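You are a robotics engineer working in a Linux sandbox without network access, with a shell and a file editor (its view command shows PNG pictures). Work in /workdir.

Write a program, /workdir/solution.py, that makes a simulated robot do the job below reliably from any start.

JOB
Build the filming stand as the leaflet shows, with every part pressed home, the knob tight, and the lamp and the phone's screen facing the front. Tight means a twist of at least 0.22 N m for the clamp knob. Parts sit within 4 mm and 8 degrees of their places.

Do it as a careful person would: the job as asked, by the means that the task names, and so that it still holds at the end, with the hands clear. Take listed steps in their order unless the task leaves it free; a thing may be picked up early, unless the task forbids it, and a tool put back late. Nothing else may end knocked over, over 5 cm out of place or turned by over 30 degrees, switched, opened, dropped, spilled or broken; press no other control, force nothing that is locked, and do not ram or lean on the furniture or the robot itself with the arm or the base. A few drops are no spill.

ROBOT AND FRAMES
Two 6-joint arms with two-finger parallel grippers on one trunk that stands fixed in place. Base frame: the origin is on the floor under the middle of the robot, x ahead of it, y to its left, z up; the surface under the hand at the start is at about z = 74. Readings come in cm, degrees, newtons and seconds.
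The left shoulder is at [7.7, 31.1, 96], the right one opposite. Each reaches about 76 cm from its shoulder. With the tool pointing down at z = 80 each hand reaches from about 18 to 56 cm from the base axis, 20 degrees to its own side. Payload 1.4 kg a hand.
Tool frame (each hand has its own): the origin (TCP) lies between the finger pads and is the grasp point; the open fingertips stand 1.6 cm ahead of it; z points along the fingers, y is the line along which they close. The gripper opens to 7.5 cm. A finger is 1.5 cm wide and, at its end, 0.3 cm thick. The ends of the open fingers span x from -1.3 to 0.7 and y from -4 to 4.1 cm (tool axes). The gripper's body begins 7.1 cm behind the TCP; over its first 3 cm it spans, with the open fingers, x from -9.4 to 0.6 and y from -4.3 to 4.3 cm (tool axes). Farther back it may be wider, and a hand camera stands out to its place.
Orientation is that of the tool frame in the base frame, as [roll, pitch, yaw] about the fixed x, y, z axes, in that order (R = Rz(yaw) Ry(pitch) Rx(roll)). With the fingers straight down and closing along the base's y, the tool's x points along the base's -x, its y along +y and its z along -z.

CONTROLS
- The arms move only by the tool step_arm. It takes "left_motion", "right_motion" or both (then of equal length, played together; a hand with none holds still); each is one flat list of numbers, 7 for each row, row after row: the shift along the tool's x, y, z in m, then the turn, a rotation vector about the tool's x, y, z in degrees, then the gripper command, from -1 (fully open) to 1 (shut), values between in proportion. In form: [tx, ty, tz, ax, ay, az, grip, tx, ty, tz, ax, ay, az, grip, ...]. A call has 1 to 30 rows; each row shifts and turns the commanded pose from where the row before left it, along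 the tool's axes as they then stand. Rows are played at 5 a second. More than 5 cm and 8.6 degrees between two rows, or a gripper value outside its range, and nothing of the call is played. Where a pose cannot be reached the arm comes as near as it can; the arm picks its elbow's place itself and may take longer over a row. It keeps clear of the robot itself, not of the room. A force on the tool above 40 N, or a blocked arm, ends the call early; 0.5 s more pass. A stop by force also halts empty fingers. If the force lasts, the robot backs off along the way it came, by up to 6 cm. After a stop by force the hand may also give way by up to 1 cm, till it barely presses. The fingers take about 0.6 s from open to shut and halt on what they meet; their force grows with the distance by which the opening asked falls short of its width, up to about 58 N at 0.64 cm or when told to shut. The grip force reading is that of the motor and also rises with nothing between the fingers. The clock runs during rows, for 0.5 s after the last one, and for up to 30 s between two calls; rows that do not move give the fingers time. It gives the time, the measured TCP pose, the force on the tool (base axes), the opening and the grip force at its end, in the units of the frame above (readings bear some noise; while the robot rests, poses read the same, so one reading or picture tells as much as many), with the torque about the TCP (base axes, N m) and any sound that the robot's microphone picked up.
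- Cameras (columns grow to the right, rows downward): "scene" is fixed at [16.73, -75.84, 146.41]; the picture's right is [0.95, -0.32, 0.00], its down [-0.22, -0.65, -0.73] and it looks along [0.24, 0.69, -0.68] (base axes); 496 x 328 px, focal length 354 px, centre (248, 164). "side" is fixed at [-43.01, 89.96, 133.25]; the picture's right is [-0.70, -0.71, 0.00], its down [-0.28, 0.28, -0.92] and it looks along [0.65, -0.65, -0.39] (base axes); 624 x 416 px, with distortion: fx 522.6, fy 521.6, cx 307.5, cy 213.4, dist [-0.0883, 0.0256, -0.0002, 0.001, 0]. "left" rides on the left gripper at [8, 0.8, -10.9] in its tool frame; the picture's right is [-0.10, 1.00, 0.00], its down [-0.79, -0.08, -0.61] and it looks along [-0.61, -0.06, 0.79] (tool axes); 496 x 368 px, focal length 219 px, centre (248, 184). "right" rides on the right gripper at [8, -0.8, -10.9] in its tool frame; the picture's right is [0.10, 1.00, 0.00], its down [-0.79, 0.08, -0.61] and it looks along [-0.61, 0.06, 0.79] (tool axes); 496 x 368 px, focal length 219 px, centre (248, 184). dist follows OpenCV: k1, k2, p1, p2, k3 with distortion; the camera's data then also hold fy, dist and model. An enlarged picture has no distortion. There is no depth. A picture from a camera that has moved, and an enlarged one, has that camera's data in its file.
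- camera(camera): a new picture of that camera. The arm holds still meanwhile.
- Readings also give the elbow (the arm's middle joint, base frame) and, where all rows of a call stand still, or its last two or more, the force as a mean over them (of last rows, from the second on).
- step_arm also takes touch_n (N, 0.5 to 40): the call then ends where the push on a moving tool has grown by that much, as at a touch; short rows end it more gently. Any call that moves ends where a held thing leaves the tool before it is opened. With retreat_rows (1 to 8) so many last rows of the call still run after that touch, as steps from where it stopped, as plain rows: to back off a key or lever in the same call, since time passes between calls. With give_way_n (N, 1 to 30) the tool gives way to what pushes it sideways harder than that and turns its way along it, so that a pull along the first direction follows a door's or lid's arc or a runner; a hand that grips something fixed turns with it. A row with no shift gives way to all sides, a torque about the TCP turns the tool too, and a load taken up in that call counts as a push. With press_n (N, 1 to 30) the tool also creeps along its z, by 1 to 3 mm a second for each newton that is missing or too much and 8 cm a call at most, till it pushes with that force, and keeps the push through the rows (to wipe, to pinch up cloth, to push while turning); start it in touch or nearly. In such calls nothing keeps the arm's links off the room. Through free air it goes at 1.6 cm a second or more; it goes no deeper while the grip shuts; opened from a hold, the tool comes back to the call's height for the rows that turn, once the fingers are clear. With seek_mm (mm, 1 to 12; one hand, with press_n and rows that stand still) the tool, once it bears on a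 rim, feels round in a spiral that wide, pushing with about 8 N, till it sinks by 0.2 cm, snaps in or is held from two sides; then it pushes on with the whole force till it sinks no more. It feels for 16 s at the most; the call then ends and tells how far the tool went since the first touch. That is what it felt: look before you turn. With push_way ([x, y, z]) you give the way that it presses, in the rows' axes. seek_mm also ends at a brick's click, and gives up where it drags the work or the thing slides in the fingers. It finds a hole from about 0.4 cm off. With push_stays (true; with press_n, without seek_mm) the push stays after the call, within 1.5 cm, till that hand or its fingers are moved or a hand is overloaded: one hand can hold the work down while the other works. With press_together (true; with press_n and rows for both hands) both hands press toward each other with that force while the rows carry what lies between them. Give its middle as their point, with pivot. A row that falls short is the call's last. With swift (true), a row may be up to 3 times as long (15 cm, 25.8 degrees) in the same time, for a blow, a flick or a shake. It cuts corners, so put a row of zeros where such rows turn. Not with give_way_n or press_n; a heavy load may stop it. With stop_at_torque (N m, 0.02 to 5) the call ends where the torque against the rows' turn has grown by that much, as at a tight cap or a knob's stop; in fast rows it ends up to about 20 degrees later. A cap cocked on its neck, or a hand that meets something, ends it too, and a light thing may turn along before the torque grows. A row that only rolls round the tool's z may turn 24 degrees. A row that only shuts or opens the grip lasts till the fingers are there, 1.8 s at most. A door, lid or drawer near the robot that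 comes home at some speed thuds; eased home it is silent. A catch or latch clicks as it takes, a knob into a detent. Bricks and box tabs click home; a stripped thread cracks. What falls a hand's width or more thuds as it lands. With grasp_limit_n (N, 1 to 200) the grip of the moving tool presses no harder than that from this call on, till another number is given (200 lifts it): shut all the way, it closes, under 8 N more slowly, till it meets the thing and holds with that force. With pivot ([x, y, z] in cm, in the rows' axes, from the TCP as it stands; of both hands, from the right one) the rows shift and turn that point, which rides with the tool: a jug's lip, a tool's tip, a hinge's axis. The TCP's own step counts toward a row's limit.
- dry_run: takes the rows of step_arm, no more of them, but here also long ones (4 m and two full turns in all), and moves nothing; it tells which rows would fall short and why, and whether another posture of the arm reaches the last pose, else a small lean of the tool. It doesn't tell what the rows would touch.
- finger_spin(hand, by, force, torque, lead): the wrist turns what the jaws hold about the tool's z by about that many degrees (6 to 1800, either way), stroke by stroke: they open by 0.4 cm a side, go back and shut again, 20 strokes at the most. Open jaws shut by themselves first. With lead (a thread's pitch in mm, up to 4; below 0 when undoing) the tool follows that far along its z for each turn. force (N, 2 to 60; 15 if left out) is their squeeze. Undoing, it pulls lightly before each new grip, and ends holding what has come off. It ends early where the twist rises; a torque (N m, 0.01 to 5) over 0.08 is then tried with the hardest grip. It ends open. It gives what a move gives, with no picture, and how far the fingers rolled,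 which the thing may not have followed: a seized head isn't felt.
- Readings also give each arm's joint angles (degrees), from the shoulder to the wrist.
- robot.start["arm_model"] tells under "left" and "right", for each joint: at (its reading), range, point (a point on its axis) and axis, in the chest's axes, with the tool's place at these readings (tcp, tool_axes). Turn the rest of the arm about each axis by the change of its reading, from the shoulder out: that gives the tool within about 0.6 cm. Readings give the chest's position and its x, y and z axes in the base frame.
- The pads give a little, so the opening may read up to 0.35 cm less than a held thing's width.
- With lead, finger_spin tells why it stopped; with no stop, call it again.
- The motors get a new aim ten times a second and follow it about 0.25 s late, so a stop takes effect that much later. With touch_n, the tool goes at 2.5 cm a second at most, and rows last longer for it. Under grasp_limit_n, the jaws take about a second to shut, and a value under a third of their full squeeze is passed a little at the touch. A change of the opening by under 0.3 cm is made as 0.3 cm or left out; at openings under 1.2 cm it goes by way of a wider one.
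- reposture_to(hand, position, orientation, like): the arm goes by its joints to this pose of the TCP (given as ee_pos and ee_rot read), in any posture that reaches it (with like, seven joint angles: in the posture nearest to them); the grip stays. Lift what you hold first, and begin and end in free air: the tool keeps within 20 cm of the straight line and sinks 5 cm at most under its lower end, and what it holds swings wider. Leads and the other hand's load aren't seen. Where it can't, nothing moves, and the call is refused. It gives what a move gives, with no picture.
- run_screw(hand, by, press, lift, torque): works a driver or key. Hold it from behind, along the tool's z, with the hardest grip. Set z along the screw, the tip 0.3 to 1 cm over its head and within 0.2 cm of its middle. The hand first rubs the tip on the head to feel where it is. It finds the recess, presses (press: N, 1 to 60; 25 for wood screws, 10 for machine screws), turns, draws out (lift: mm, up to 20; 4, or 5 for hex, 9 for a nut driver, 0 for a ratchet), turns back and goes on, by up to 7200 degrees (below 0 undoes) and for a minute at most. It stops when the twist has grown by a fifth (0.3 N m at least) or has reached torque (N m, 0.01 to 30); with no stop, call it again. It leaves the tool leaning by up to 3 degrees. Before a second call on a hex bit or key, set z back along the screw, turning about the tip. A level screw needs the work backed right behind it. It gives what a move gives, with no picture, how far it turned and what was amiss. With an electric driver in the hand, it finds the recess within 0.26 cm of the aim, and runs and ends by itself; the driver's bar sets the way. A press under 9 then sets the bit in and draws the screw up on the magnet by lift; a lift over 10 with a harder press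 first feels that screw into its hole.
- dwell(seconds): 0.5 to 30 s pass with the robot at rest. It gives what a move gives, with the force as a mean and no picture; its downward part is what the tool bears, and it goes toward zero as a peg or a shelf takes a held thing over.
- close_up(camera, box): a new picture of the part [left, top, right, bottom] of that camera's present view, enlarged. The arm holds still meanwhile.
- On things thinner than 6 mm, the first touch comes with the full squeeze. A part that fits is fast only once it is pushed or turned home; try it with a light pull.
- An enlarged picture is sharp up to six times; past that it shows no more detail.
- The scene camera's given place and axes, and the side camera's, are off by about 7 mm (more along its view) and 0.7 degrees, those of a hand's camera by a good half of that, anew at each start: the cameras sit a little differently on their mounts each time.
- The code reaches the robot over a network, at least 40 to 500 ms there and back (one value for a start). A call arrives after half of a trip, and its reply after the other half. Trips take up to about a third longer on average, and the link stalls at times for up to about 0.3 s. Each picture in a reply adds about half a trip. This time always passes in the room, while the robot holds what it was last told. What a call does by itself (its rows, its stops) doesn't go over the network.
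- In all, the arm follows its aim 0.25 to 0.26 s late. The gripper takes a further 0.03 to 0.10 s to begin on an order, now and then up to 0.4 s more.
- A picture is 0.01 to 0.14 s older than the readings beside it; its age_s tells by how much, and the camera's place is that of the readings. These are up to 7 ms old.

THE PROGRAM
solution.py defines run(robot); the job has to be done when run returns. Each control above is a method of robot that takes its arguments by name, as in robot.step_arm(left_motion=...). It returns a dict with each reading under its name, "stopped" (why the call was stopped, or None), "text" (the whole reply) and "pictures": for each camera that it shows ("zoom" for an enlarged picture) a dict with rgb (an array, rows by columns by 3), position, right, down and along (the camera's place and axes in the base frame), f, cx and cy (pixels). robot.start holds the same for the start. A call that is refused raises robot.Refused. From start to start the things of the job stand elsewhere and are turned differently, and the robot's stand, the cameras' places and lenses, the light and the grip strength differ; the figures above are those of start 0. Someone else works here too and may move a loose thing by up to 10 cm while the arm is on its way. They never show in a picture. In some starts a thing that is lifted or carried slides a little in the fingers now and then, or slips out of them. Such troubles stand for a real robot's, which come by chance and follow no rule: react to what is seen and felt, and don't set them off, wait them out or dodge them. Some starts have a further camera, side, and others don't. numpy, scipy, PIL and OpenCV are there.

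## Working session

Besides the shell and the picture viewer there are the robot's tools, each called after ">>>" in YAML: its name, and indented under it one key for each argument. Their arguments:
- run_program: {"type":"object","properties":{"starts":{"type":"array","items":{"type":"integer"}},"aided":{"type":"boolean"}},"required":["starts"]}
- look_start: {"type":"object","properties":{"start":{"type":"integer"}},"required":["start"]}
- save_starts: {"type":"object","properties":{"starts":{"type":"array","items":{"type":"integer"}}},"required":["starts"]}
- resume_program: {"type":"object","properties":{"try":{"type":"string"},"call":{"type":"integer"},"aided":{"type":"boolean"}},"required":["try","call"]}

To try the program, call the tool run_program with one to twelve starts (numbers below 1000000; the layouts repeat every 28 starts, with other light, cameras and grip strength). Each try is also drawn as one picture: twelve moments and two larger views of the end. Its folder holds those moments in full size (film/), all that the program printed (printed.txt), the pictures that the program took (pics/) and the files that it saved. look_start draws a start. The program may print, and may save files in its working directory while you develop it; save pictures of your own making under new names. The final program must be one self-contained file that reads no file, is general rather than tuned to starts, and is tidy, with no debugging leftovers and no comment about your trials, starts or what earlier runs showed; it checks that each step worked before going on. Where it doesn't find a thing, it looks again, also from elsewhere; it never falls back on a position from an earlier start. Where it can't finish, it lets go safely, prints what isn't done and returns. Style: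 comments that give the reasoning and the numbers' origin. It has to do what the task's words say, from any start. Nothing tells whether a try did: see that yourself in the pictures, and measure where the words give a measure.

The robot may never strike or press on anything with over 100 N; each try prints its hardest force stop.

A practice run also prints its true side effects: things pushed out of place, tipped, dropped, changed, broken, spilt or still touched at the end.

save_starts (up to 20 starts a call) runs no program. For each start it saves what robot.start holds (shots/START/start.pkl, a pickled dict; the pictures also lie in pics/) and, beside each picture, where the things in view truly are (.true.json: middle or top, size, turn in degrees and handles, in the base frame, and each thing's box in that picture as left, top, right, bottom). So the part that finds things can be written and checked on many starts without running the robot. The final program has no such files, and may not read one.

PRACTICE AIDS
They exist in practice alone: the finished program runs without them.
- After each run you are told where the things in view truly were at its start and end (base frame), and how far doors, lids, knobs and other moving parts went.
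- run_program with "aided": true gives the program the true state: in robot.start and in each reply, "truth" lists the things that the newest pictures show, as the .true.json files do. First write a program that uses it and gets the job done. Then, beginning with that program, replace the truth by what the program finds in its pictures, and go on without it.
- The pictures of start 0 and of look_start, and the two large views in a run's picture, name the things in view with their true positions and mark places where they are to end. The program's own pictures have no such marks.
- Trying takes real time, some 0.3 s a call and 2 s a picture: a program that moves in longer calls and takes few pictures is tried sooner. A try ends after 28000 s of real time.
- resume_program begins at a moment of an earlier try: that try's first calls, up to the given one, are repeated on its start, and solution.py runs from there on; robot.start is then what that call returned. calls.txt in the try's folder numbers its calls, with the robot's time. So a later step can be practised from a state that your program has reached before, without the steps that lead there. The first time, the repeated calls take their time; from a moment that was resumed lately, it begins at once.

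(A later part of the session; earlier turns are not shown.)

```bash
cd /workdir; ls; wc -l src/*.py; cat solution.py
```

```text
dev
l2
l3
lg
log.txt
pics
py
resume.txt
runs
s2
s4
shots
sj
solution.py
src
start0
v
   262 src/a_geom.py
   197 src/b_vision.py
    88 src/c_kinematics.py
   183 src/d_parts.py
   122 src/e_belief.py
   209 src/f_arm.py
   291 src/g_bench.py
   511 src/h_plan.py
   418 src/i_search.py
   201 src/j_scout.py
   575 src/k_job.py
  3057 total
import sys; sys.path[:0]=['/workdir/dev','/workdir/src']
import aid
def run(robot): aid.main(robot)
```

```bash
cd /workdir; cat src/k_job.py | head -420
```

```text
from j_scout import *

# --------------------------------------------------------------------------------------
# The job.
# --------------------------------------------------------------------------------------
ORDER = (REMOTE, COLUMN, SLEEVE, SHORT_ARM, SLEEVE, LONG_ARM, SLEEVE, MEDIUM_ARM, KNOB, CRADLE, LAMP, MICROPHONE, PHONE, WINDSCREEN)
UNCLAMPED = (REMOTE, CRADLE, LAMP, MICROPHONE, PHONE, WINDSCREEN)


def nearest_turn(thing, goal):
    """The symmetry by which a part at its goal is turned."""
    return inv(nearest(thing, goal.T))


class Job:
    def __init__(self, robot):
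        self.robot = Link(robot)
        self.bench = Bench(self.robot)
        self.planner, self.scout = Planner(self.bench), Scout(self.bench)
        self.base, self.built, self.placed, self.done = None, [], {}, {}

    # ---- looking while at work

    def look_at_load(self, arm, guesses=()):
        """See how the hand holds its load. guesses: other poses that it may have in the hand."""
        bench, thing = self.bench, arm.load
        for margin in (1 + len(guesses) / 3, 4):
            view = bench.picture(arm.side, thing.corners, margin)
            if margin == 4:
                # It may have slid or swung far between the pads.
                poses = arm.T @ np.array([shift(x, 0, z) @ about(PAD * Z, turn(Y, angle)) @ thing.local
                                          for x, z, angle in RANDOM.normal(size=(4000, 3)) * (0.9, 0.9, 25)])
                search = Search(bench, [view], True)
                guesses = inv(arm.T) @ search.unlike(thing.kind, poses, search.judge(thing.kind, poses, 0.2), 4)
            if len(guesses):
                cov = spread(0.25, 0.1, 0.25, 4, 4, 4)
                best = max((fit([view], [(thing.shape, np.eye(4))], arm.T @ local, in_axes(arm.T, cov)) for local in guesses),
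                           key=lambda result: result.support)
                if best.support > SEEN:
                    thing.reset(arm, inv(arm.T) @ best.T, cov / 4)
            if bench.observe(view, thing, jump=SLIP).support > SEEN:
                thing.tumbled = False
                return
        thing.tumbled = True
        raise Trouble(f"the {thing.name} does not sit in the hand as it should")

    def look_at_stand(self, arm, points=None, margin=1.0, jump=None, camera=None, also=()):
        """Fit the held part and all built parts in one picture, so that the camera's errors cancel."""
        view = self.bench.picture(camera or arm.side, points, margin)
        whole = self.bench.observe(view, self.base, jump, self.built[1:])
        for thing in [*self.built, *also][len(self.built) == 1:]:
            self.bench.observe(view, thing)
        if arm.load:
            self.bench.observe(view, arm.load, jump=SLIP if view.name in SIDES else None)
        return whole.support

    # ---- taking and letting go

    def grasp(self, thing, pick):
        """Come in along the fingers, close them on the thing, and check the width."""
        bench, arm = self.bench, pick.arm
        offered = isinstance(thing.parent, Arm)
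        if not offered:
            self.planner.tried.append((arm, thing.T @ pick.grasp))
            bench.park(arm.twin)
        arm.opening = pick.opening
        bench.go(arm, thing.T @ pick.grasp @ shift(z=-STAND_OFF if offered else -BACK))
        for back in (BACK, 2) if offered else (2,):
            view, before = bench.picture(arm.side, thing.corners, 2.5 if back == BACK else 1.5), thing.T
            result = bench.observe(view, thing, jump=SLIP if offered else NUDGE if bench.loose(thing) else None)
            # If it is hidden from here, the last look has to do.
            if result.support < SEEN and result.count > 35:
                thing.checked = False
                raise Trouble(f"the {thing.name} is not where it was")
            if not offered and np.linalg.norm(thing.corners - apply(before, thing.kind.body.corners), axis=1).max() > 2.5:
                raise Trouble(f"the {thing.name} has moved")
            if not arm.line(thing.T @ pick.grasp @ shift(z=-back), 0.3):
                raise Trouble(f"the hand was stopped short of the {thing.name}")
        # A pinch askew is shallow, so the fingertips go on a little, even if they then rest on the table.
        T = thing.T @ pick.grasp @ shift(z=0.2 * pick.skewed)
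        arm.settle(T @ shift(z=-2), T[:3, 3], in_axes(T, spread(0.2, 0.15, 0.4, 2, 2, 2)))
        if not arm.line(T, 0.3):
            raise Trouble(f"the hand was stopped short of the {thing.name}")
        arm.settle(T, T[:3, 3], in_axes(T, spread(0.15, 0.12, 0.12, 2, 2, 2)))
        # 8 N hold the foam well, and flatten it by a third.
        arm.grip(0, 8 if thing.kind.soft else FULL_GRIP)
        # The pads give, so the opening reads up to 0.35 cm less than the width. What is pinched askew may swing square.
        least = 0.4 * pick.width if pick.skewed or thing.kind.soft else pick.width - 0.5
        if not least < arm.width < pick.width + 0.25:
            thing.checked = False
            raise Trouble(f"the fingers did not close on the {thing.name} as planned")

    def take(self, thing, pick):
        """Grasp a thing and lift it clear of where it lay or stood, or have the other hand let go of it."""
        arm, giver = pick.arm, thing.parent if isinstance(thing.parent, Arm) else None
        self.grasp(thing, pick)
        if giver:
            self.let_go(giver, arm, STAND_OFF)
        else:
            thing.hand_to(arm)
        # The pads square the thing up and centre it.
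        held, middle = thing.local, apply(thing.local @ pick.grasp, PAD * Z)
        axes = np.array([way * held[:3, :3] @ axis for _, axis, _, _ in thing.kind.grips for way in (1, -1)])
        across = axes[axes[:, 1].argmax()] if pick.skewed else (held @ pick.grasp)[:3, 1]
        squared = shift(y=-middle[1]) @ about(middle, swing(across, Y)) @ held
        thing.reset(arm, squared, spread(0.15, 0.05, 0.15, 1, 2, 1))
        arm.load = thing
        if giver:
            self.bench.park(giver)
        elif not arm.line(shift(z=3) @ arm.T, 0.3):
            raise Trouble(f"the {thing.name} did not come up freely")
        self.look_at_load(arm, slide(held, squared, 4) if pick.skewed else ())

    def let_go(self, arm, parent=None, back=BACK, width=0.0):
        """Open just enough to leave, also if what was gripped springs back to a width, and draw back along the fingers."""
        thing, arm.load = arm.load, None
        if thing:
            thing.hand_to(parent)
            width = np.ptp(thing.kind.body.corners[:, 0]) * thing.kind.soft
        arm.grip(max(arm.width, width) + 1.2)
        arm.line(arm.T @ shift(z=-back))

    def find(self, kind):
        """A thing of this kind that is not built in yet: the one in hand, or else the nearest to the stand."""
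        things = [t for t in self.bench.all(kind) if t not in self.built] or [self.scout.missing(kind)]
        return min(things, key=lambda t: (self.bench.loose(t), norm(t.middle - (self.base or t).middle)))

    def lift(self, thing, goal=None):
        self.scout.inspect(thing)
        # The search for a grasp in a tight place goes partly by chance.
        for _ in range(4):
            pick = self.planner.pick(thing, goal)
            if pick:
                return self.take(thing, pick)
        thing.checked = False
        raise Trouble(f"no way to take the {thing.name}")

    def fetch(self, thing, goal):
        """Get a part into a grasp with which it can be fitted, and bring it over its mate."""
        bench, planner = self.bench, self.planner
        for _ in range(8):
            if not isinstance(thing.parent, Arm):
                self.lift(thing, goal)
            arm, held = thing.parent, thing.local
            self.withdraw(arm, goal)
            direct = planner.direct(arm, goal)
            meeting, pick = planner.meeting(arm, goal) if direct.cost > PASS + 4 else (None, None)
            cost = min(direct.cost, pick.cost if pick else np.inf)
            spot = planner.putting(arm, goal) if cost > PUT + 4 else None
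            if spot and spot.cost < cost:
                self.set_down(spot)
            elif cost == np.inf and thing.kind.steady:
                self.put_aside(thing)
            elif cost < direct.cost:
                bench.go(arm, meeting @ inv(thing.local))
                self.look_at_load(arm)
                self.take(thing, pick)
            elif cost < np.inf:
                bench.park(arm.twin)
                spare = leeway(arm.joints(direct.tool_at(goal.rise + 1))) > 2
                bench.go(arm, direct.tool_at(goal.rise + spare))
                self.look_at_load(arm)
                if max(np.divide(apart(held, thing.local), (0.5, 6))) < 1:
                    return direct
        raise Trouble(f"no way to carry the {thing.name}")

    def withdraw(self, arm, goal):
        """Lift the load straight out of its mate, if it is in or on it."""
        offset = arm.load.T[:3, 3] - goal.T[:3, 3]
        if norm(offset[:2]) < 2 and offset[2] < goal.rise:
            arm.line(shift(z=goal.rise + 0.5 - offset[2]) @ arm.T, 0.2)

    def set_down(self, plan):
        bench, arm = self.bench, plan.arm
        thing = arm.load
        bench.park(arm.twin)
        bench.go(arm, plan.tool_at(2))
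        if not thing.tumbled:
            self.look_at_load(arm)
        arm.line(plan.tool_at(1), 0.2)
        arm.settle(plan.tool_at(1), thing.middle, spread(0.4, 0.4, 0.3, 1.5, 1.5, 3))
        arm.line(plan.tool_at(plan.short or -0.25), 0.12)
        self.let_go(arm, bench.room)
        bench.lay(thing)
        thing.loosen(spread(0.15, 0.15, 0.5, 4, 4, 2))
        bench.rests_like(thing, plan.T)
        thing.checked = bench.observe(bench.picture(arm.side, thing.corners, 1.5), thing, jump=NUDGE).support > 0.5
        thing.checked &= not thing.tumbled

    def put_aside(self, thing):
        if not isinstance(thing.parent, Arm):
            self.lift(thing)
        spot = self.planner.putting(thing.parent)
        if spot is None:
            spot, thing.tumbled = self.planner.lowering(thing.parent), True
        if spot is None:
            raise Trouble(f"no room to put the {thing.name} down")
        self.set_down(spot)

    # ---- the base

    def drag(self, base, pick, path):
        """Slide the base along a path. It weighs 2.6 kg, of which the hand bears its payload of 1.4."""
        bench, arm = self.bench, pick.arm
        self.grasp(base, pick)
        base.hand_to(arm)
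        arm.load = base
        # The rest of its weight makes 7 N of friction, and twists the wrist by 4 degrees.
        twist = sum(between(A, B)[5] for A, B in zip(path, path[1:]))
        beyond = path[-1] @ turn(Z, np.clip(math.degrees(twist) / 2, -4, 4))
        way = (path[-1, :3, 3] - path[0, :3, 3]) * (1, 1, 0)
        # Much faster than 1 cm a second, the base chatters and takes the board along.
        arm.follow(arm.joints(np.array([*path[1:], beyond]) @ inv(base.local)), 0.13, force=7 * way / max(norm(way), 6))
        arm.load = None
        bench.lay(base)
        arm.play([arm.rest(arm.q)] * 2)
        self.let_go(arm)
        base.loosen(spread(0.6, 0.6, 1, 5, 5, 3))
        bench.rests_like(base, path[0])
        bench.board.loosen(spread(0.4, 0.4, 0, 0, 0, 0.6))
        base.checked = False

    def move_base(self):
        bench = self.bench
        base = self.base = self.find(BASE)
        for _ in range(8):
            self.scout.inspect(base)
            path, blocking = self.planner.base_path(base)
            bench.reserved = [(BASE.body, T) for T in ([base.T] if path is None else path[::2])]
            for thing in sorted(blocking, key=lambda t: -t.middle[2]):
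                self.put_aside(thing)
            if path is None:
                break
            self.drag(base, *self.planner.dragging(base, path))
            self.scout.follow_board()
        bench.reserved = [(Shape(box(28, 20, 0, 20, "black", (2, 0)), None), base.T)]
        self.built = [base]

    # ---- fitting a part

    def hover(self, plan, gap, slack, aside=(0, 0), tries=6):
        """Hold the load's lower end a gap over its mate's mouth, to within some slack."""
        T = shift(*aside) @ plan.tool_at(plan.goal.depth + gap)
        if abs(plan.offset[2] - plan.goal.depth - gap) > 0.3:
            plan.arm.line(T, 0.2)
        plan.arm.settle(T, plan.mouth, spread(slack, slack, 3 * slack, *[16 * slack] * 3), tries)

    def look_across(self, plan):
        """Have the free hand see the load and its mate from the side, if it can get there."""
        arm, middle = plan.arm, plan.T[:3, 3] + plan.goal.depth * Z
        eye = arm.eye.T[:3, 3] - middle
        try:
            self.bench.go_look(middle, 22, middle + np.array([eye, eye * (-1, -1, 1), Z]), arm)
        except Trouble as trouble:
            return print(f"Leaving out a view: {trouble}.")
        self.look_at_stand(arm, np.vstack([plan.goal.parent.corners, arm.load.corners]), 2, camera=arm.twin.side)

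    def line_up(self, plan, across):
        """Bring the load just over its mate's mouth, and see from all sides how the two stand."""
        arm = plan.arm
        self.hover(plan, 0.8, 0.15)
        self.look_at_stand(arm, np.vstack([plan.goal.parent.corners, arm.load.corners]))
        if across:
            self.look_across(plan)
        self.hover(plan, 0.4, 0.1)
        for camera in self.bench.eyes.keys() - SIDES:
            self.look_at_stand(arm, plan.mouth[None], 6, camera=camera)
        self.look_at_stand(arm, plan.mouth + np.outer((2.5, -1.5), Z), 3)

    def tap(self, plan, aside):
        """Lower the load lightly a little aside of the mouth's middle; returns where it starts and where it ends."""
        self.hover(plan, 0.3, 0.05, aside, 3)
        start = plan.offset[:2]
        plan.arm.line(shift(*aside) @ plan.tool_at(plan.goal.depth - 0.75), 0.1, force=-Z)
        return np.array([start, plan.offset[:2]])

    def enter(self, plan):
        """Bring the load's lower end into its mate.

        The parts have no chamfers and about 1 mm of play, and the cameras are as far out. The wrist is too soft
        to slide a part about on a rim, so it is tapped down, each time where the mouth now most likely is.
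        """
        arm, goal = plan.arm, plan.goal
        if self.look_at_stand(arm, jump=NUDGE) < 0.25:
            self.base.checked = False
            raise Trouble("the stand is not where it was")
        self.hover(plan, goal.rise - goal.depth, 0.15)
        # Of an offset at a slot, only the part across it counts.
        drift, tight = np.zeros(2), np.outer(goal.T[:2, 1], goal.T[:2, 1]) if goal.finish == "slot" else np.eye(2)
        for doubt, taps in ((0.09, 4), (0.09, 6), (0.15, 8), (0.22, 8)):
            # The holding hand's camera is a poor judge of the phone and of the foam.
            self.line_up(plan, taps > 4 or goal.finish == "slot" or arm.load.kind.soft)
            mouths = doubt * RANDOM.normal(size=(600, 2)) @ tight
            odds, near = np.ones(600), np.exp(-((mouths[:, None] - mouths) ** 2).sum(2) / (2 * 0.06 ** 2))
            for _ in range(taps):
                start, end = self.tap(plan, mouths[(near @ odds).argmax()] - drift / 2) @ tight
                if plan.offset[2] < goal.depth - min(0.42, goal.depth / 2):
                    return
                # The load creeps sideways as it comes down and bears on the rim, and has tried all that way.
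                drift += 0.6 * (end - start - drift)
                for spot in np.linspace(start, end, 4):
                    odds *= 1 - 0.5 * np.exp(-((mouths - spot) ** 2).sum(1) / (2 * 0.06 ** 2))
        raise Trouble(f"the {arm.load.name} does not go in")

    def sink(self, plan):
        """Slide the load down in short strokes, each aimed at the mate's axis anew. If it sticks, press a little."""
        stuck, lowest = 0, plan.offset[2]
        while stuck < 4 and lowest > plan.short + 0.25:
            plan.arm.line(plan.tool_at(max(plan.short - 0.1, lowest - 2)), 0.2, force=-2 * stuck * Z)
            stuck, lowest = stuck + 1 if plan.offset[2] > lowest - 0.15 else 0, min(lowest, plan.offset[2])

    def slot_in(self, plan):
        """Put a long part into a slot that is barely longer: one corner first, on to the slot's end, and then level.

        Leaning by 7 degrees, its other corner stays 1.8 cm higher, and the slot's walls guide it down. It is led
        0.7 cm past the end, so that the soft wrist keeps it there with a newton or two.
        """
        arm, goal, half = plan.arm, plan.goal, plan.arm.load.kind.shape.high[0]
        leaning = max((Drop(0, arm, goal, shift(-way) @ about(way * half * X, turn(Y, 7 * way)), tip=way * half * X)
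                       for way in (1, -1)), key=lambda option: leeway(arm.joints(option.tool_at(goal.rise))))
        self.enter(leaning)
        onward, half_in = plan.T[:3, :3] @ unit(leaning.tip), leaning.tool_at(goal.depth / 2)
        at_end = shift(*1.7 * onward) @ half_in
        arm.follow(arm.joints(np.array([half_in, *slide(at_end, shift(*0.7 * onward) @ plan.tool_at(0.3), 4)])), 0.1)
        self.sink(plan)
        self.look_across(plan)
        if plan.offset[2] > 0.45:
            raise Trouble(f"the {arm.load.name} does not lie in its slot")

    def push(self, arm):
        """Push straight down, ever harder, up to 32 N: catches take 25 at most. A snap is followed through by 4 N more."""
        force, catches = 2, self.robot.open_catches
        arm.grip(0)
        while force < 32 and self.robot.open_catches >= catches:
            force += 6
            if not arm.play([arm.rest(arm.q, -(force - step) * Z) for step in (3, 0, 0)]):
                break
        if self.robot.open_catches < catches:
            arm.play([arm.rest(arm.q, -(force + 4) * Z)] * 3)
        arm.play([arm.rest(arm.q, -share * force * Z) for share in (0.7, 0.4, 0.15)])
        arm.play([arm.rest(arm.q)])

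    def tighten(self, knob, goal):
        """Screw the knob down, stroke by stroke, until it sits on the top hub and a fresh stroke hardly turns it.

        The strokes stop at 0.42 N m: about twice what is asked for, since the reading is rough, and half what the thread bears.
        """
        bench = self.bench
        arm, stroke = self.planner.stroke(knob)
        bench.park(arm.twin)
        arm.opening = 5.0
        bench.go(arm, knob.T @ stroke[0] @ shift(z=-BACK))
        self.look_at_stand(arm, knob.corners, 3, also=[knob])
        # The thread takes six turns.
        for _ in range(4 + 600 // len(stroke)):
            T = knob.T @ stroke[0]
            arm.line(T, 0.3)
            arm.settle(T, T[:3, 3], in_axes(T, spread(0.15, 0.12, 0.2, 2, 2, 4)))
            arm.grip(0)
            if not 3.2 < arm.width < 3.9:
                raise Trouble("the fingers did not close on the knob")
            arm.follow(arm.joints(knob.T @ stroke[1:]), 0.7, force=-Z, stop_at_torque=0.42)
            resists = "torque" in str(arm.reply["stopped"])
            arm.grip(5.0)
            reached = np.argmin([apart(arm.T, knob.T @ G)[1] for G in stroke])
            arm.follow(arm.joints(shift(z=0.3) @ knob.T @ stroke[reached::-1]), 1.3)
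            knob.loosen(spread(0.01, 0.01, 0.1, 0.1, 0.1, 0.1))
            self.look_at_stand(arm, knob.corners, 2, also=[knob])
            if resists and reached < 5 and knob.local[2, 3] < goal.local[2, 3] + 0.25:
                return self.let_go(arm)
        raise Trouble("the knob does not get tight")

    def look_for_hang(self, views, thing, goal):
        """Fit a part in its seat and in each way that it may hang above it, and believe the best.

        Returns its support, or None if the views show too little of the part.
        """
        bench = self.bench
        symmetry = nearest_turn(thing, goal)
        hangs = [shift(z=z) for z in np.arange(0, min(goal.depth, 3) + 0.3, 0.4)]
        if goal.finish == "slot":
            half = thing.kind.shape.high[0]
            hangs += [shift(0.3 * way, 0, goal.depth / 2) @ turn(Y, -way * math.degrees(goal.depth / half / 2)) for way in (1, -1)]
        others = [(t.shape, t.T) for t in bench.things if not (t is thing or bench.rides_on(t, thing) or t.kind is WORK_BOARD)]
        riders = [(t.shape, inv(thing.T) @ t.T) for t in bench.things if t is thing or bench.rides_on(t, thing)]
        views = [view for view in views if not bench.edge_on(view, thing)]
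        tallies = np.zeros((len(hangs), 2))
        for view, (tally, hang) in itertools.product(views, zip(tallies, hangs)):
            view.camera = view.eye.T
            result = fit([view], riders, goal.T @ hang @ symmetry, in_axes(goal.T, 3 * SEATED), others)
            tally += result.support * result.count, result.count
        if tallies[0, 1] < 35:
            return None
        supports = tallies[:, 0] / np.maximum(tallies[:, 1], 35)
        # Hanging takes more evidence than sitting.
        best = np.argmax(supports + 0.04 * (np.arange(len(hangs)) == 0))
        thing.reset(goal.parent, goal.local @ hangs[best] @ symmetry, SEATED + spread(0, 0, 0.15 * (best > 0), 0, 0, 0))
        for view in views:
            bench.observe(view, thing)
        return supports[best]

    def look_at_seat(self, arm, thing, goal):
        """Take a part to be in its seat, and check that. Returns how far above its place it is."""
        thing.reset(goal.parent, goal.local @ nearest_turn(thing, goal), SEATED)
        self.look_at_stand(arm, thing.corners, 3)
        for other_sides in range(3):
            view = self.bench.picture(arm.side, thing.corners, 2)
            if (self.look_for_hang([view], thing, goal) or 0) > SEEN:
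                return thing.local[2, 3] - goal.local[2, 3]
            if other_sides < 2:
                arm = self.bench.go_look(thing.middle, 24, [view.camera[:3, 3]])
                self.look_at_stand(arm, thing.corners, 6, NUDGE)
        self.lose(thing)
        raise Trouble(f"the {thing.name} is not in its seat")

    def bring(self, thing, goal):
        """Put a part into its seat and let go. Returns the arm that has the better sight of it."""
        plan = self.fetch(thing, goal)
        if goal.finish == "slot":
            self.slot_in(plan)
```

```bash
cd /workdir; sed -n 420,580p src/k_job.py; cat src/j_scout.py
```

```text
            self.slot_in(plan)
        else:
            self.enter(plan)
            self.sink(plan)
        if goal.finish == "press" and wrist_lever(plan.arm.T) < 7:
            self.push(plan.arm)
        self.let_go(plan.arm, goal.parent)
        return plan.arm.twin if goal.finish == "slot" else plan.arm

    def press_home(self, thing, goal, high):
        """Press a seated part, each time from a new grasp, until it sits low and its catch has been heard."""
        for presses in range(4):
            latched = self.robot.open_catches <= 0
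            # After three pushes, a catch that stays silent has taken unheard.
            if high < (0.6 if latched and goal.finish == "press" else 0.3) and (latched or presses == 3):
                return
            if presses < 3:
                pick = self.planner.pressing(thing)
                self.grasp(thing, pick)
                self.push(pick.arm)
                self.let_go(pick.arm, width=pick.width)
                high = self.look_at_seat(pick.arm, thing, goal)
        raise Trouble(f"the {thing.name} does not go home")

    def fit_part(self, kind, goal, afresh):
        """One step of the leaflet, from whatever state an earlier try has left; afresh: from a new grasp."""
        thing = self.find(kind)
        self.scout.inspect(self.base)
        if isinstance(thing.parent, Arm) and (thing.tumbled or afresh) and kind.steady:
            self.withdraw(thing.parent, goal)
            spot = self.planner.putting(thing.parent) or thing.tumbled and self.planner.lowering(thing.parent)
            if spot:
                self.set_down(spot)
                thing.checked = False
        # What faces backward, or hangs on the end of its slot, has to come out again.
        amiss = kind in BACKS and apart(thing.T, goal.T)[1] > (3.5 if goal.finish == "slot" else 90)
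        if thing.parent is not goal.parent or afresh or amiss:
            arm = self.bring(thing, goal)
        else:
            arm = self.bench.go_look(thing.middle, 24)
        high = self.look_at_seat(arm, thing, goal)
        if goal.finish == "turn":
            self.tighten(thing, goal)
        elif goal.finish == "slot" and high > 0.6:
            raise Trouble(f"the {thing.name} hangs on the end of its slot")
        else:
            self.press_home(thing, goal, high)
        return thing

    # ---- mishaps, and the whole

    def lose(self, thing):
        """A thing has fallen: it lies somewhere below, any way up."""
        thing.reset(self.bench.room, shift(*thing.middle[:2], BOARD) @ thing.kind.rests[0], spread(4, 4, 1, 20, 20, 20))
        thing.checked, thing.sure, thing.tumbled = False, False, True

    def recover(self, goal=None):
        """After a mishap: see what the hands still hold, and free the empty ones."""
        bench, reply = self.bench, self.robot.call("dwell", seconds=0.5)
        for arm in bench.arms.values():
            arm.take(reply)
            thing = arm.load
            if thing and arm.width < 0.4:
                arm.load = None
                # What slips out over its mate most likely drops into it.
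                if goal and norm((thing.T - goal.T)[:2, 3]) < 0.5:
                    thing.hand_to(goal.parent)
                else:
                    self.lose(thing)
        for arm in bench.arms.values():
            if not arm.load and bench.clearance(arm, arm.q[None])[0] < 2:
                self.let_go(arm, back=STAND_OFF if arm.twin.load else BACK)
            elif arm.load and goal:
                self.withdraw(arm, goal)
        for arm in bench.arms.values():
            if arm.load and arm.load.tumbled and not arm.twin.load:
                # Up in free air, less lies behind it to confuse the picture.
                with contextlib.suppress(Trouble):
                    bench.park(arm.twin)
                    bench.stretch(arm)
                    self.look_at_load(arm)

    def attempt(self, step, goal=None):
        """Do a step, trying again after mishaps; the step is told whether to start afresh."""
        for tries in range(9):
            try:
                if tries:
                    self.recover(goal)
                return step(tries in (2, 4, 6))
            except Exception as trouble:
                print(f"Trying again: {trouble}.")
        raise Trouble("nine tries have failed")

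    def look_over(self):
        """Look at the finished stand from three sides. Returns the steps whose parts are not as they should be."""
        bench, views = self.bench, []
        middle = apply(self.base.T, (*SOCKET, 17))
        for _ in range(3):
            arm = bench.go_look(middle, 32, [middle + Z] + [view.camera[:3, 3] for view in views])
            self.look_at_stand(arm, jump=NUDGE)
            views.append(bench.keep(bench.picture(arm.side, np.vstack([t.corners for t in self.built]))))
        search, wrong = Search(bench, views), []
        for step, (thing, goal) in self.done.items():
            support = self.look_for_hang(views, thing, goal) if thing.kind in UNCLAMPED else None
            if support is None:
                continue
            if support < 0.25:
                self.lose(thing)
            elif thing.kind in BACKS and search.facing(thing.kind, thing.T) < -0.1:
                thing.reset(thing.parent, thing.local @ turn(Z, 180), SEATED)
            elif thing.local[2, 3] < goal.local[2, 3] + 0.35:
                continue
            wrong.append(step)
        return wrong

    def build(self):
        for step, (kind, goal) in enumerate(leaflet(self.base, self.placed)):
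            if step not in self.done:
                self.robot.open_catches = int(goal.finish == "press")
                thing = self.attempt(functools.partial(self.fit_part, kind, goal), goal)
                self.built.append(thing)
                self.placed[kind], self.done[step] = thing, (thing, goal)

    def work(self):
        self.attempt(lambda afresh: self.scout.survey())
        self.attempt(lambda afresh: self.move_base())
        for _ in range(3):
            self.build()
            wrong = self.attempt(lambda afresh: self.look_over())
            if not wrong:
                return
            for step in wrong:
                self.built.remove(self.done.pop(step)[0])
        raise Trouble("some parts do not stay as they should")

    def stand_clear(self):
        """Put down whatever is still held, and take both hands away."""
        for arm in self.bench.arms.values():
            if arm.load:
                self.put_aside(arm.load)
        for arm in self.bench.arms.values():
            self.bench.park(arm)


def run(robot):
    job = Job(robot)
    try:
        job.work()
        print("The stand is built and checked.")
    except Trouble as trouble:
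        print(f"Giving up: {trouble}. Not done:", ", ".join(kind.name for step, kind in enumerate(ORDER) if step not in job.done))
    try:
        job.recover()
        job.attempt(lambda afresh: job.stand_clear())
    except Exception as trouble:
        print(f"The hands are not clear: {trouble}.")
from i_search import *

# --------------------------------------------------------------------------------------
# Where to look: over the whole table at first, then closely at each thing before it is taken.
# --------------------------------------------------------------------------------------
LANDMARKS = [PARTS_BLOCK, PHONE_BLOCK, BASE, LONG_ARM, MEDIUM_ARM, SHORT_ARM]
SMALL_PARTS = [PHONE, KNOB, SLEEVE, SLEEVE, SLEEVE, WINDSCREEN, REMOTE, LAMP, CRADLE, COLUMN, MICROPHONE]
BULKY = (PARTS_BLOCK, PHONE_BLOCK, PHONE)
CREEP = spread(0.8, 0.8, 0, 0, 0, 1.5)  # how far the board may be dragged along
FAINT = 0.12  # true fits score 0.2 to 0.6, chance ones seldom over 0.15
# Points in the board's frame at which the hands' cameras are aimed; each sees some 15 cm round its point.
STATIONS = [(-35, 11), (-33, -11), (-11, -11), (-11, 11), (11, 11), (11, -11), (33, -11), (35, 11)]


def patch_of_table(T, wide, deep):
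    return apply(T, [(x * wide / 2, y * deep / 2, z) for x in (-1, 1) for y in (-1, 1) for z in (0, 3)])


class Scout:
    def __init__(self, bench):
        self.bench = bench

    def scene_tiles(self):
        """Enlarged pictures of the board and the table round it, from the fixed camera."""
        return [self.bench.picture("scene", patch_of_table(self.bench.board.T @ shift(x, y), 36, 25))
                for x in (-36, 0, 36) for y in (-11, 14)]

    def hand_views(self, points, avoid=(), margin=16):
        bench, views = self.bench, []
        for point in points:
            try:
                arm = bench.go_look(point, 38, avoid)
                views.append(bench.keep(bench.picture(arm.side, point[None], margin)))
            except Trouble as trouble:
                print(f"Leaving out a view: {trouble}.")
        return views

    def stations(self, further=1.0):
        return apply(self.bench.board.T, [(further * x, further * y, 0) for x, y in STATIONS])

    def locate_board(self):
        bench = self.bench
        for name in sorted(bench.eyes.keys() - SIDES):
            search = Search(bench, [bench.picture(name)])
            share, T = find_board(search.clues[0])
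            if share > 0.3:
                result = fit([search.clues[0].view], [(WORK_BOARD.shape, np.eye(4))], T, spread(0.8, 0.8, 0.2, 0.3, 0.3, 1))
                return search.adopt(WORK_BOARD, result)
        raise Trouble("the work board is not to be seen")

    def survey(self):
        bench = self.bench
        bench.things = []
        # Until the things are known, the arms keep above the tallest, a column standing in its block.
        tallest = BOARD - TABLE + 16.1
        bench.unseen = [(Shape(box(70, 160, 0, tallest, "black"), None), shift(52, 0, TABLE))]
        for arm in bench.arms.values():
            bench.calibrate_eye(arm)
            bench.park(arm)
        board = self.locate_board()
        leaflet_zone = Shape(box(120, 20, 0, 27, "black", (0, 38)), None), board.T
        bench.unseen = [(Shape(box(120, 44, 0, tallest, "black", (0, 8)), None), board.T), leaflet_zone]
        views = self.scene_tiles()
        if bench.picture("scene").unhidden(self.stations(), []).mean() < 0.8:
            # A parked arm is in the camera's way; stretched forward, it hides another part of the board.
            arm = bench.arms["left" if bench.eyes["scene"].T[1, 3] > 0 else "right"]
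            bench.stretch(arm)
            views += self.scene_tiles()
        self.clear_up(*self.take_stock(views, self.hand_views(self.stations())))
        bench.unseen = [] if bench.all(LEAFLET) else [leaflet_zone]
        for thing in bench.things:
            if thing is not board:
                bench.lay(thing)

    def calibrate(self, groups):
        """Correct the cameras and the arms' readings by the large things, which all lie flat on the board.

        Each group of views is searched by itself. Sightings that agree are of one thing and tie their
        cameras together; one that agrees with no other, as a wrong one would, stays by itself.
        """
        bench, sightings, marks = self.bench, [], []
        for views in groups:
            search = Search(bench, views, askew=2.5 * (views[0].name in SIDES))
            for kind in LANDMARKS:
                result = search.best(PHONE_IN_BLOCK if kind is PHONE_BLOCK else kind)
                for view in search.showing(kind, result.T)[:1] if result.score > 0.19 else ():
                    sightings.append((result, kind, view, inv(view.camera) @ result.T))
        for result, kind, view, seen in sorted(sightings, key=lambda sighting: -sighting[0].score):
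            T = view.eye.T @ seen
            # From so far, a thing's range and lean are much less sure than its place in the picture.
            floor, sight = spread(0.08, 0.08, 0.08, 1.5, 1.5, 0.6), T[:3, 3] - view.eye.T[:3, 3]
            floor[:3, :3] += (0.015 * norm(sight) / min(norm(sight), 110)) ** 2 * np.outer(sight, sight)
            flat = shift(*T[:2, 3], BOARD) @ turn(Z, heading(T[:, 0]))
            marks.append(Thing(kind, bench.room, flat, spread(5, 5, 0.05, 0.2, 0.2, 10)))
            for mark in marks:
                H, off = mark.jacobian(T[:3, 3]) - view.eye.jacobian(T[:3, 3]), between(mark.T, T)
                if mark.kind is kind and off @ inv(bench.belief.covariance(H) + result.cov + floor) @ off < 22:
                    bench.belief.update(H, inv(result.cov), inv(result.cov) @ off, floor)
                    break

    def take_stock(self, far_views, near_views):
        """Find what these views show. Returns the search and the kinds that are missing."""
        self.calibrate([far_views] + [[view] for view in near_views])
        search = Search(self.bench, far_views + near_views)
        missing = search.collect(LANDMARKS, 0.2)
        for view in near_views:
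            search.check(view)
        return search, search.collect(missing + [LEAFLET] + SMALL_PARTS, FAINT)

    def clear_up(self, search, missing):
        """Take closer views of what is in doubt, and wider ones while something is missing; then seek both anew."""
        bench, dropped = self.bench, []
        for further in (1.3, 0.6, 1.0):
            doubtful = [t for t in bench.things if not t.sure and t.kind not in (WORK_BOARD, LEAFLET)]
            lacking = set(missing) - {LEAFLET}
            if not lacking and (further == 1.0 or not doubtful):
                break
            for point, margin in [(t.middle, t.shape.reach + 5) for t in doubtful] + [(p, 16) for p in self.stations(further) if lacking]:
                eyes = [clue.view.camera[:3, 3] for clue in search.clues if clue.view.holds(clue.view.project(point), 40)]
                search.admit(self.hand_views([point], eyes[-2:], margin))
            bench.things = [t for t in bench.things if t not in doubtful]
            missing, dropped = search.collect(missing + [t.kind for t in doubtful], FAINT), dropped + doubtful
        # An earlier doubtful fit is better than none, if its place is still free.
        for thing in dropped:
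            others = [(shape, T) for shape, T in bench.hiders() if all(shape is not kind.body for kind in SUPPORTS)]
            if thing.kind in missing and bench.gaps(thing.middle[None, None], np.zeros(1), others, False)[0] > 0.5:
                missing.remove(thing.kind)
                bench.things.append(thing)

    def look_for(self, thing, views, doubted=()):
        """Seek a thing in some views and believe a fair fit; the doubted things are not taken as known."""
        bench, known = self.bench, self.bench.things
        bench.things = [t for t in known if t is not thing and t not in doubted and not bench.rides_on(t, thing)]
        try:
            search = Search(bench, views, thing.tumbled)
            result = search.best(thing.kind, thing.T)
            if result.score > FAINT:
                search.adopt(thing.kind, result, thing)
                bench.lay(thing)
        finally:
            bench.things = known
        return result

    def follow_board(self):
        """The board is loose, and may have crept along with the base. Its ends show that best, with what stands on them."""
        bench, board = self.bench, self.bench.board
        for name, x in itertools.product(bench.eyes.keys() - SIDES, (-27, 27)):
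            bench.observe(bench.picture(name, patch_of_table(board.T @ shift(x), 34, 39)), board, CREEP)

    def look_round(self, arm, thing):
        """See the large things near a thing from the same place, since the hand has to pass them closely."""
        bench = self.bench
        near = [t for t in bench.things if t.kind in BULKY and t is not thing and bench.loose(t) and norm(t.middle - thing.middle) < 20]
        view = bench.picture(arm.side) if near else None
        for other in near:
            bench.observe(view, other, CREEP, least=0.5)

    def confirm(self, thing):
        """Look at a thing from near, and from further sides while it is not clear how it lies."""
        bench, kind, views = self.bench, thing.kind, []
        while len(views) < 3:
            arm = bench.go_look(thing.middle, 21 + kind.shape.reach / 2, [view.camera[:3, 3] for view in views])
            views.append(bench.keep(bench.picture(arm.side, thing.corners, 4)))
            bench.observe(views[-1], thing, NUDGE if len(views) == 1 else None, least=0.5)
            result = self.look_for(thing, views)
            if result.score > 0.25 and result.clear or result.score < FAINT and len(views) > 1:
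                break
        self.look_round(arm, thing)
        return result.score > FAINT

    def seek(self, thing):
        """Find a thing that is not where it was thought to be: nearby at first, then anywhere, then from other sides."""
        bench, here, eyes = self.bench, np.r_[thing.middle[:2], BOARD], []
        for points in ([here], self.stations(), self.stations(1.3)):
            views = self.hand_views(points, eyes)
            eyes += [view.camera[:3, 3] for view in views]
            for arm in bench.arms.values():
                bench.park(arm)
            views += self.scene_tiles() if len(points) > 1 else [bench.picture("scene", patch_of_table(shift(*here), 28, 28))]
            # What has only been seen from afar may be this very thing, taken for another.
            doubted = [t for t in bench.things if not (t.checked or t.sure) and t.kind in SMALL_PARTS and t.kind is not thing.kind]
            for others in ([], doubted)[:1 + bool(doubted)]:
                if self.look_for(thing, views, others).score > FAINT and self.confirm(thing):
                    return True
        return False

    def inspect(self, thing):
        """Make sure of where and how a loose thing lies."""
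        if not (thing.checked or self.confirm(thing) or self.seek(thing)):
            raise Trouble(f"the {thing.name} is nowhere to be seen")
        thing.checked, thing.tumbled = True, False

    def missing(self, kind):
        """Seek a thing that has not been seen at all."""
        thing = Thing(kind, self.bench.room, self.bench.board.T @ kind.rests[0], spread(2, 2, 2, 5, 5, 5))
        self.bench.things.append(thing)
        if not self.seek(thing):
            self.bench.things.remove(thing)
            raise Trouble(f"no {kind.name} is to be seen")
        thing.checked = True
        return thing
```

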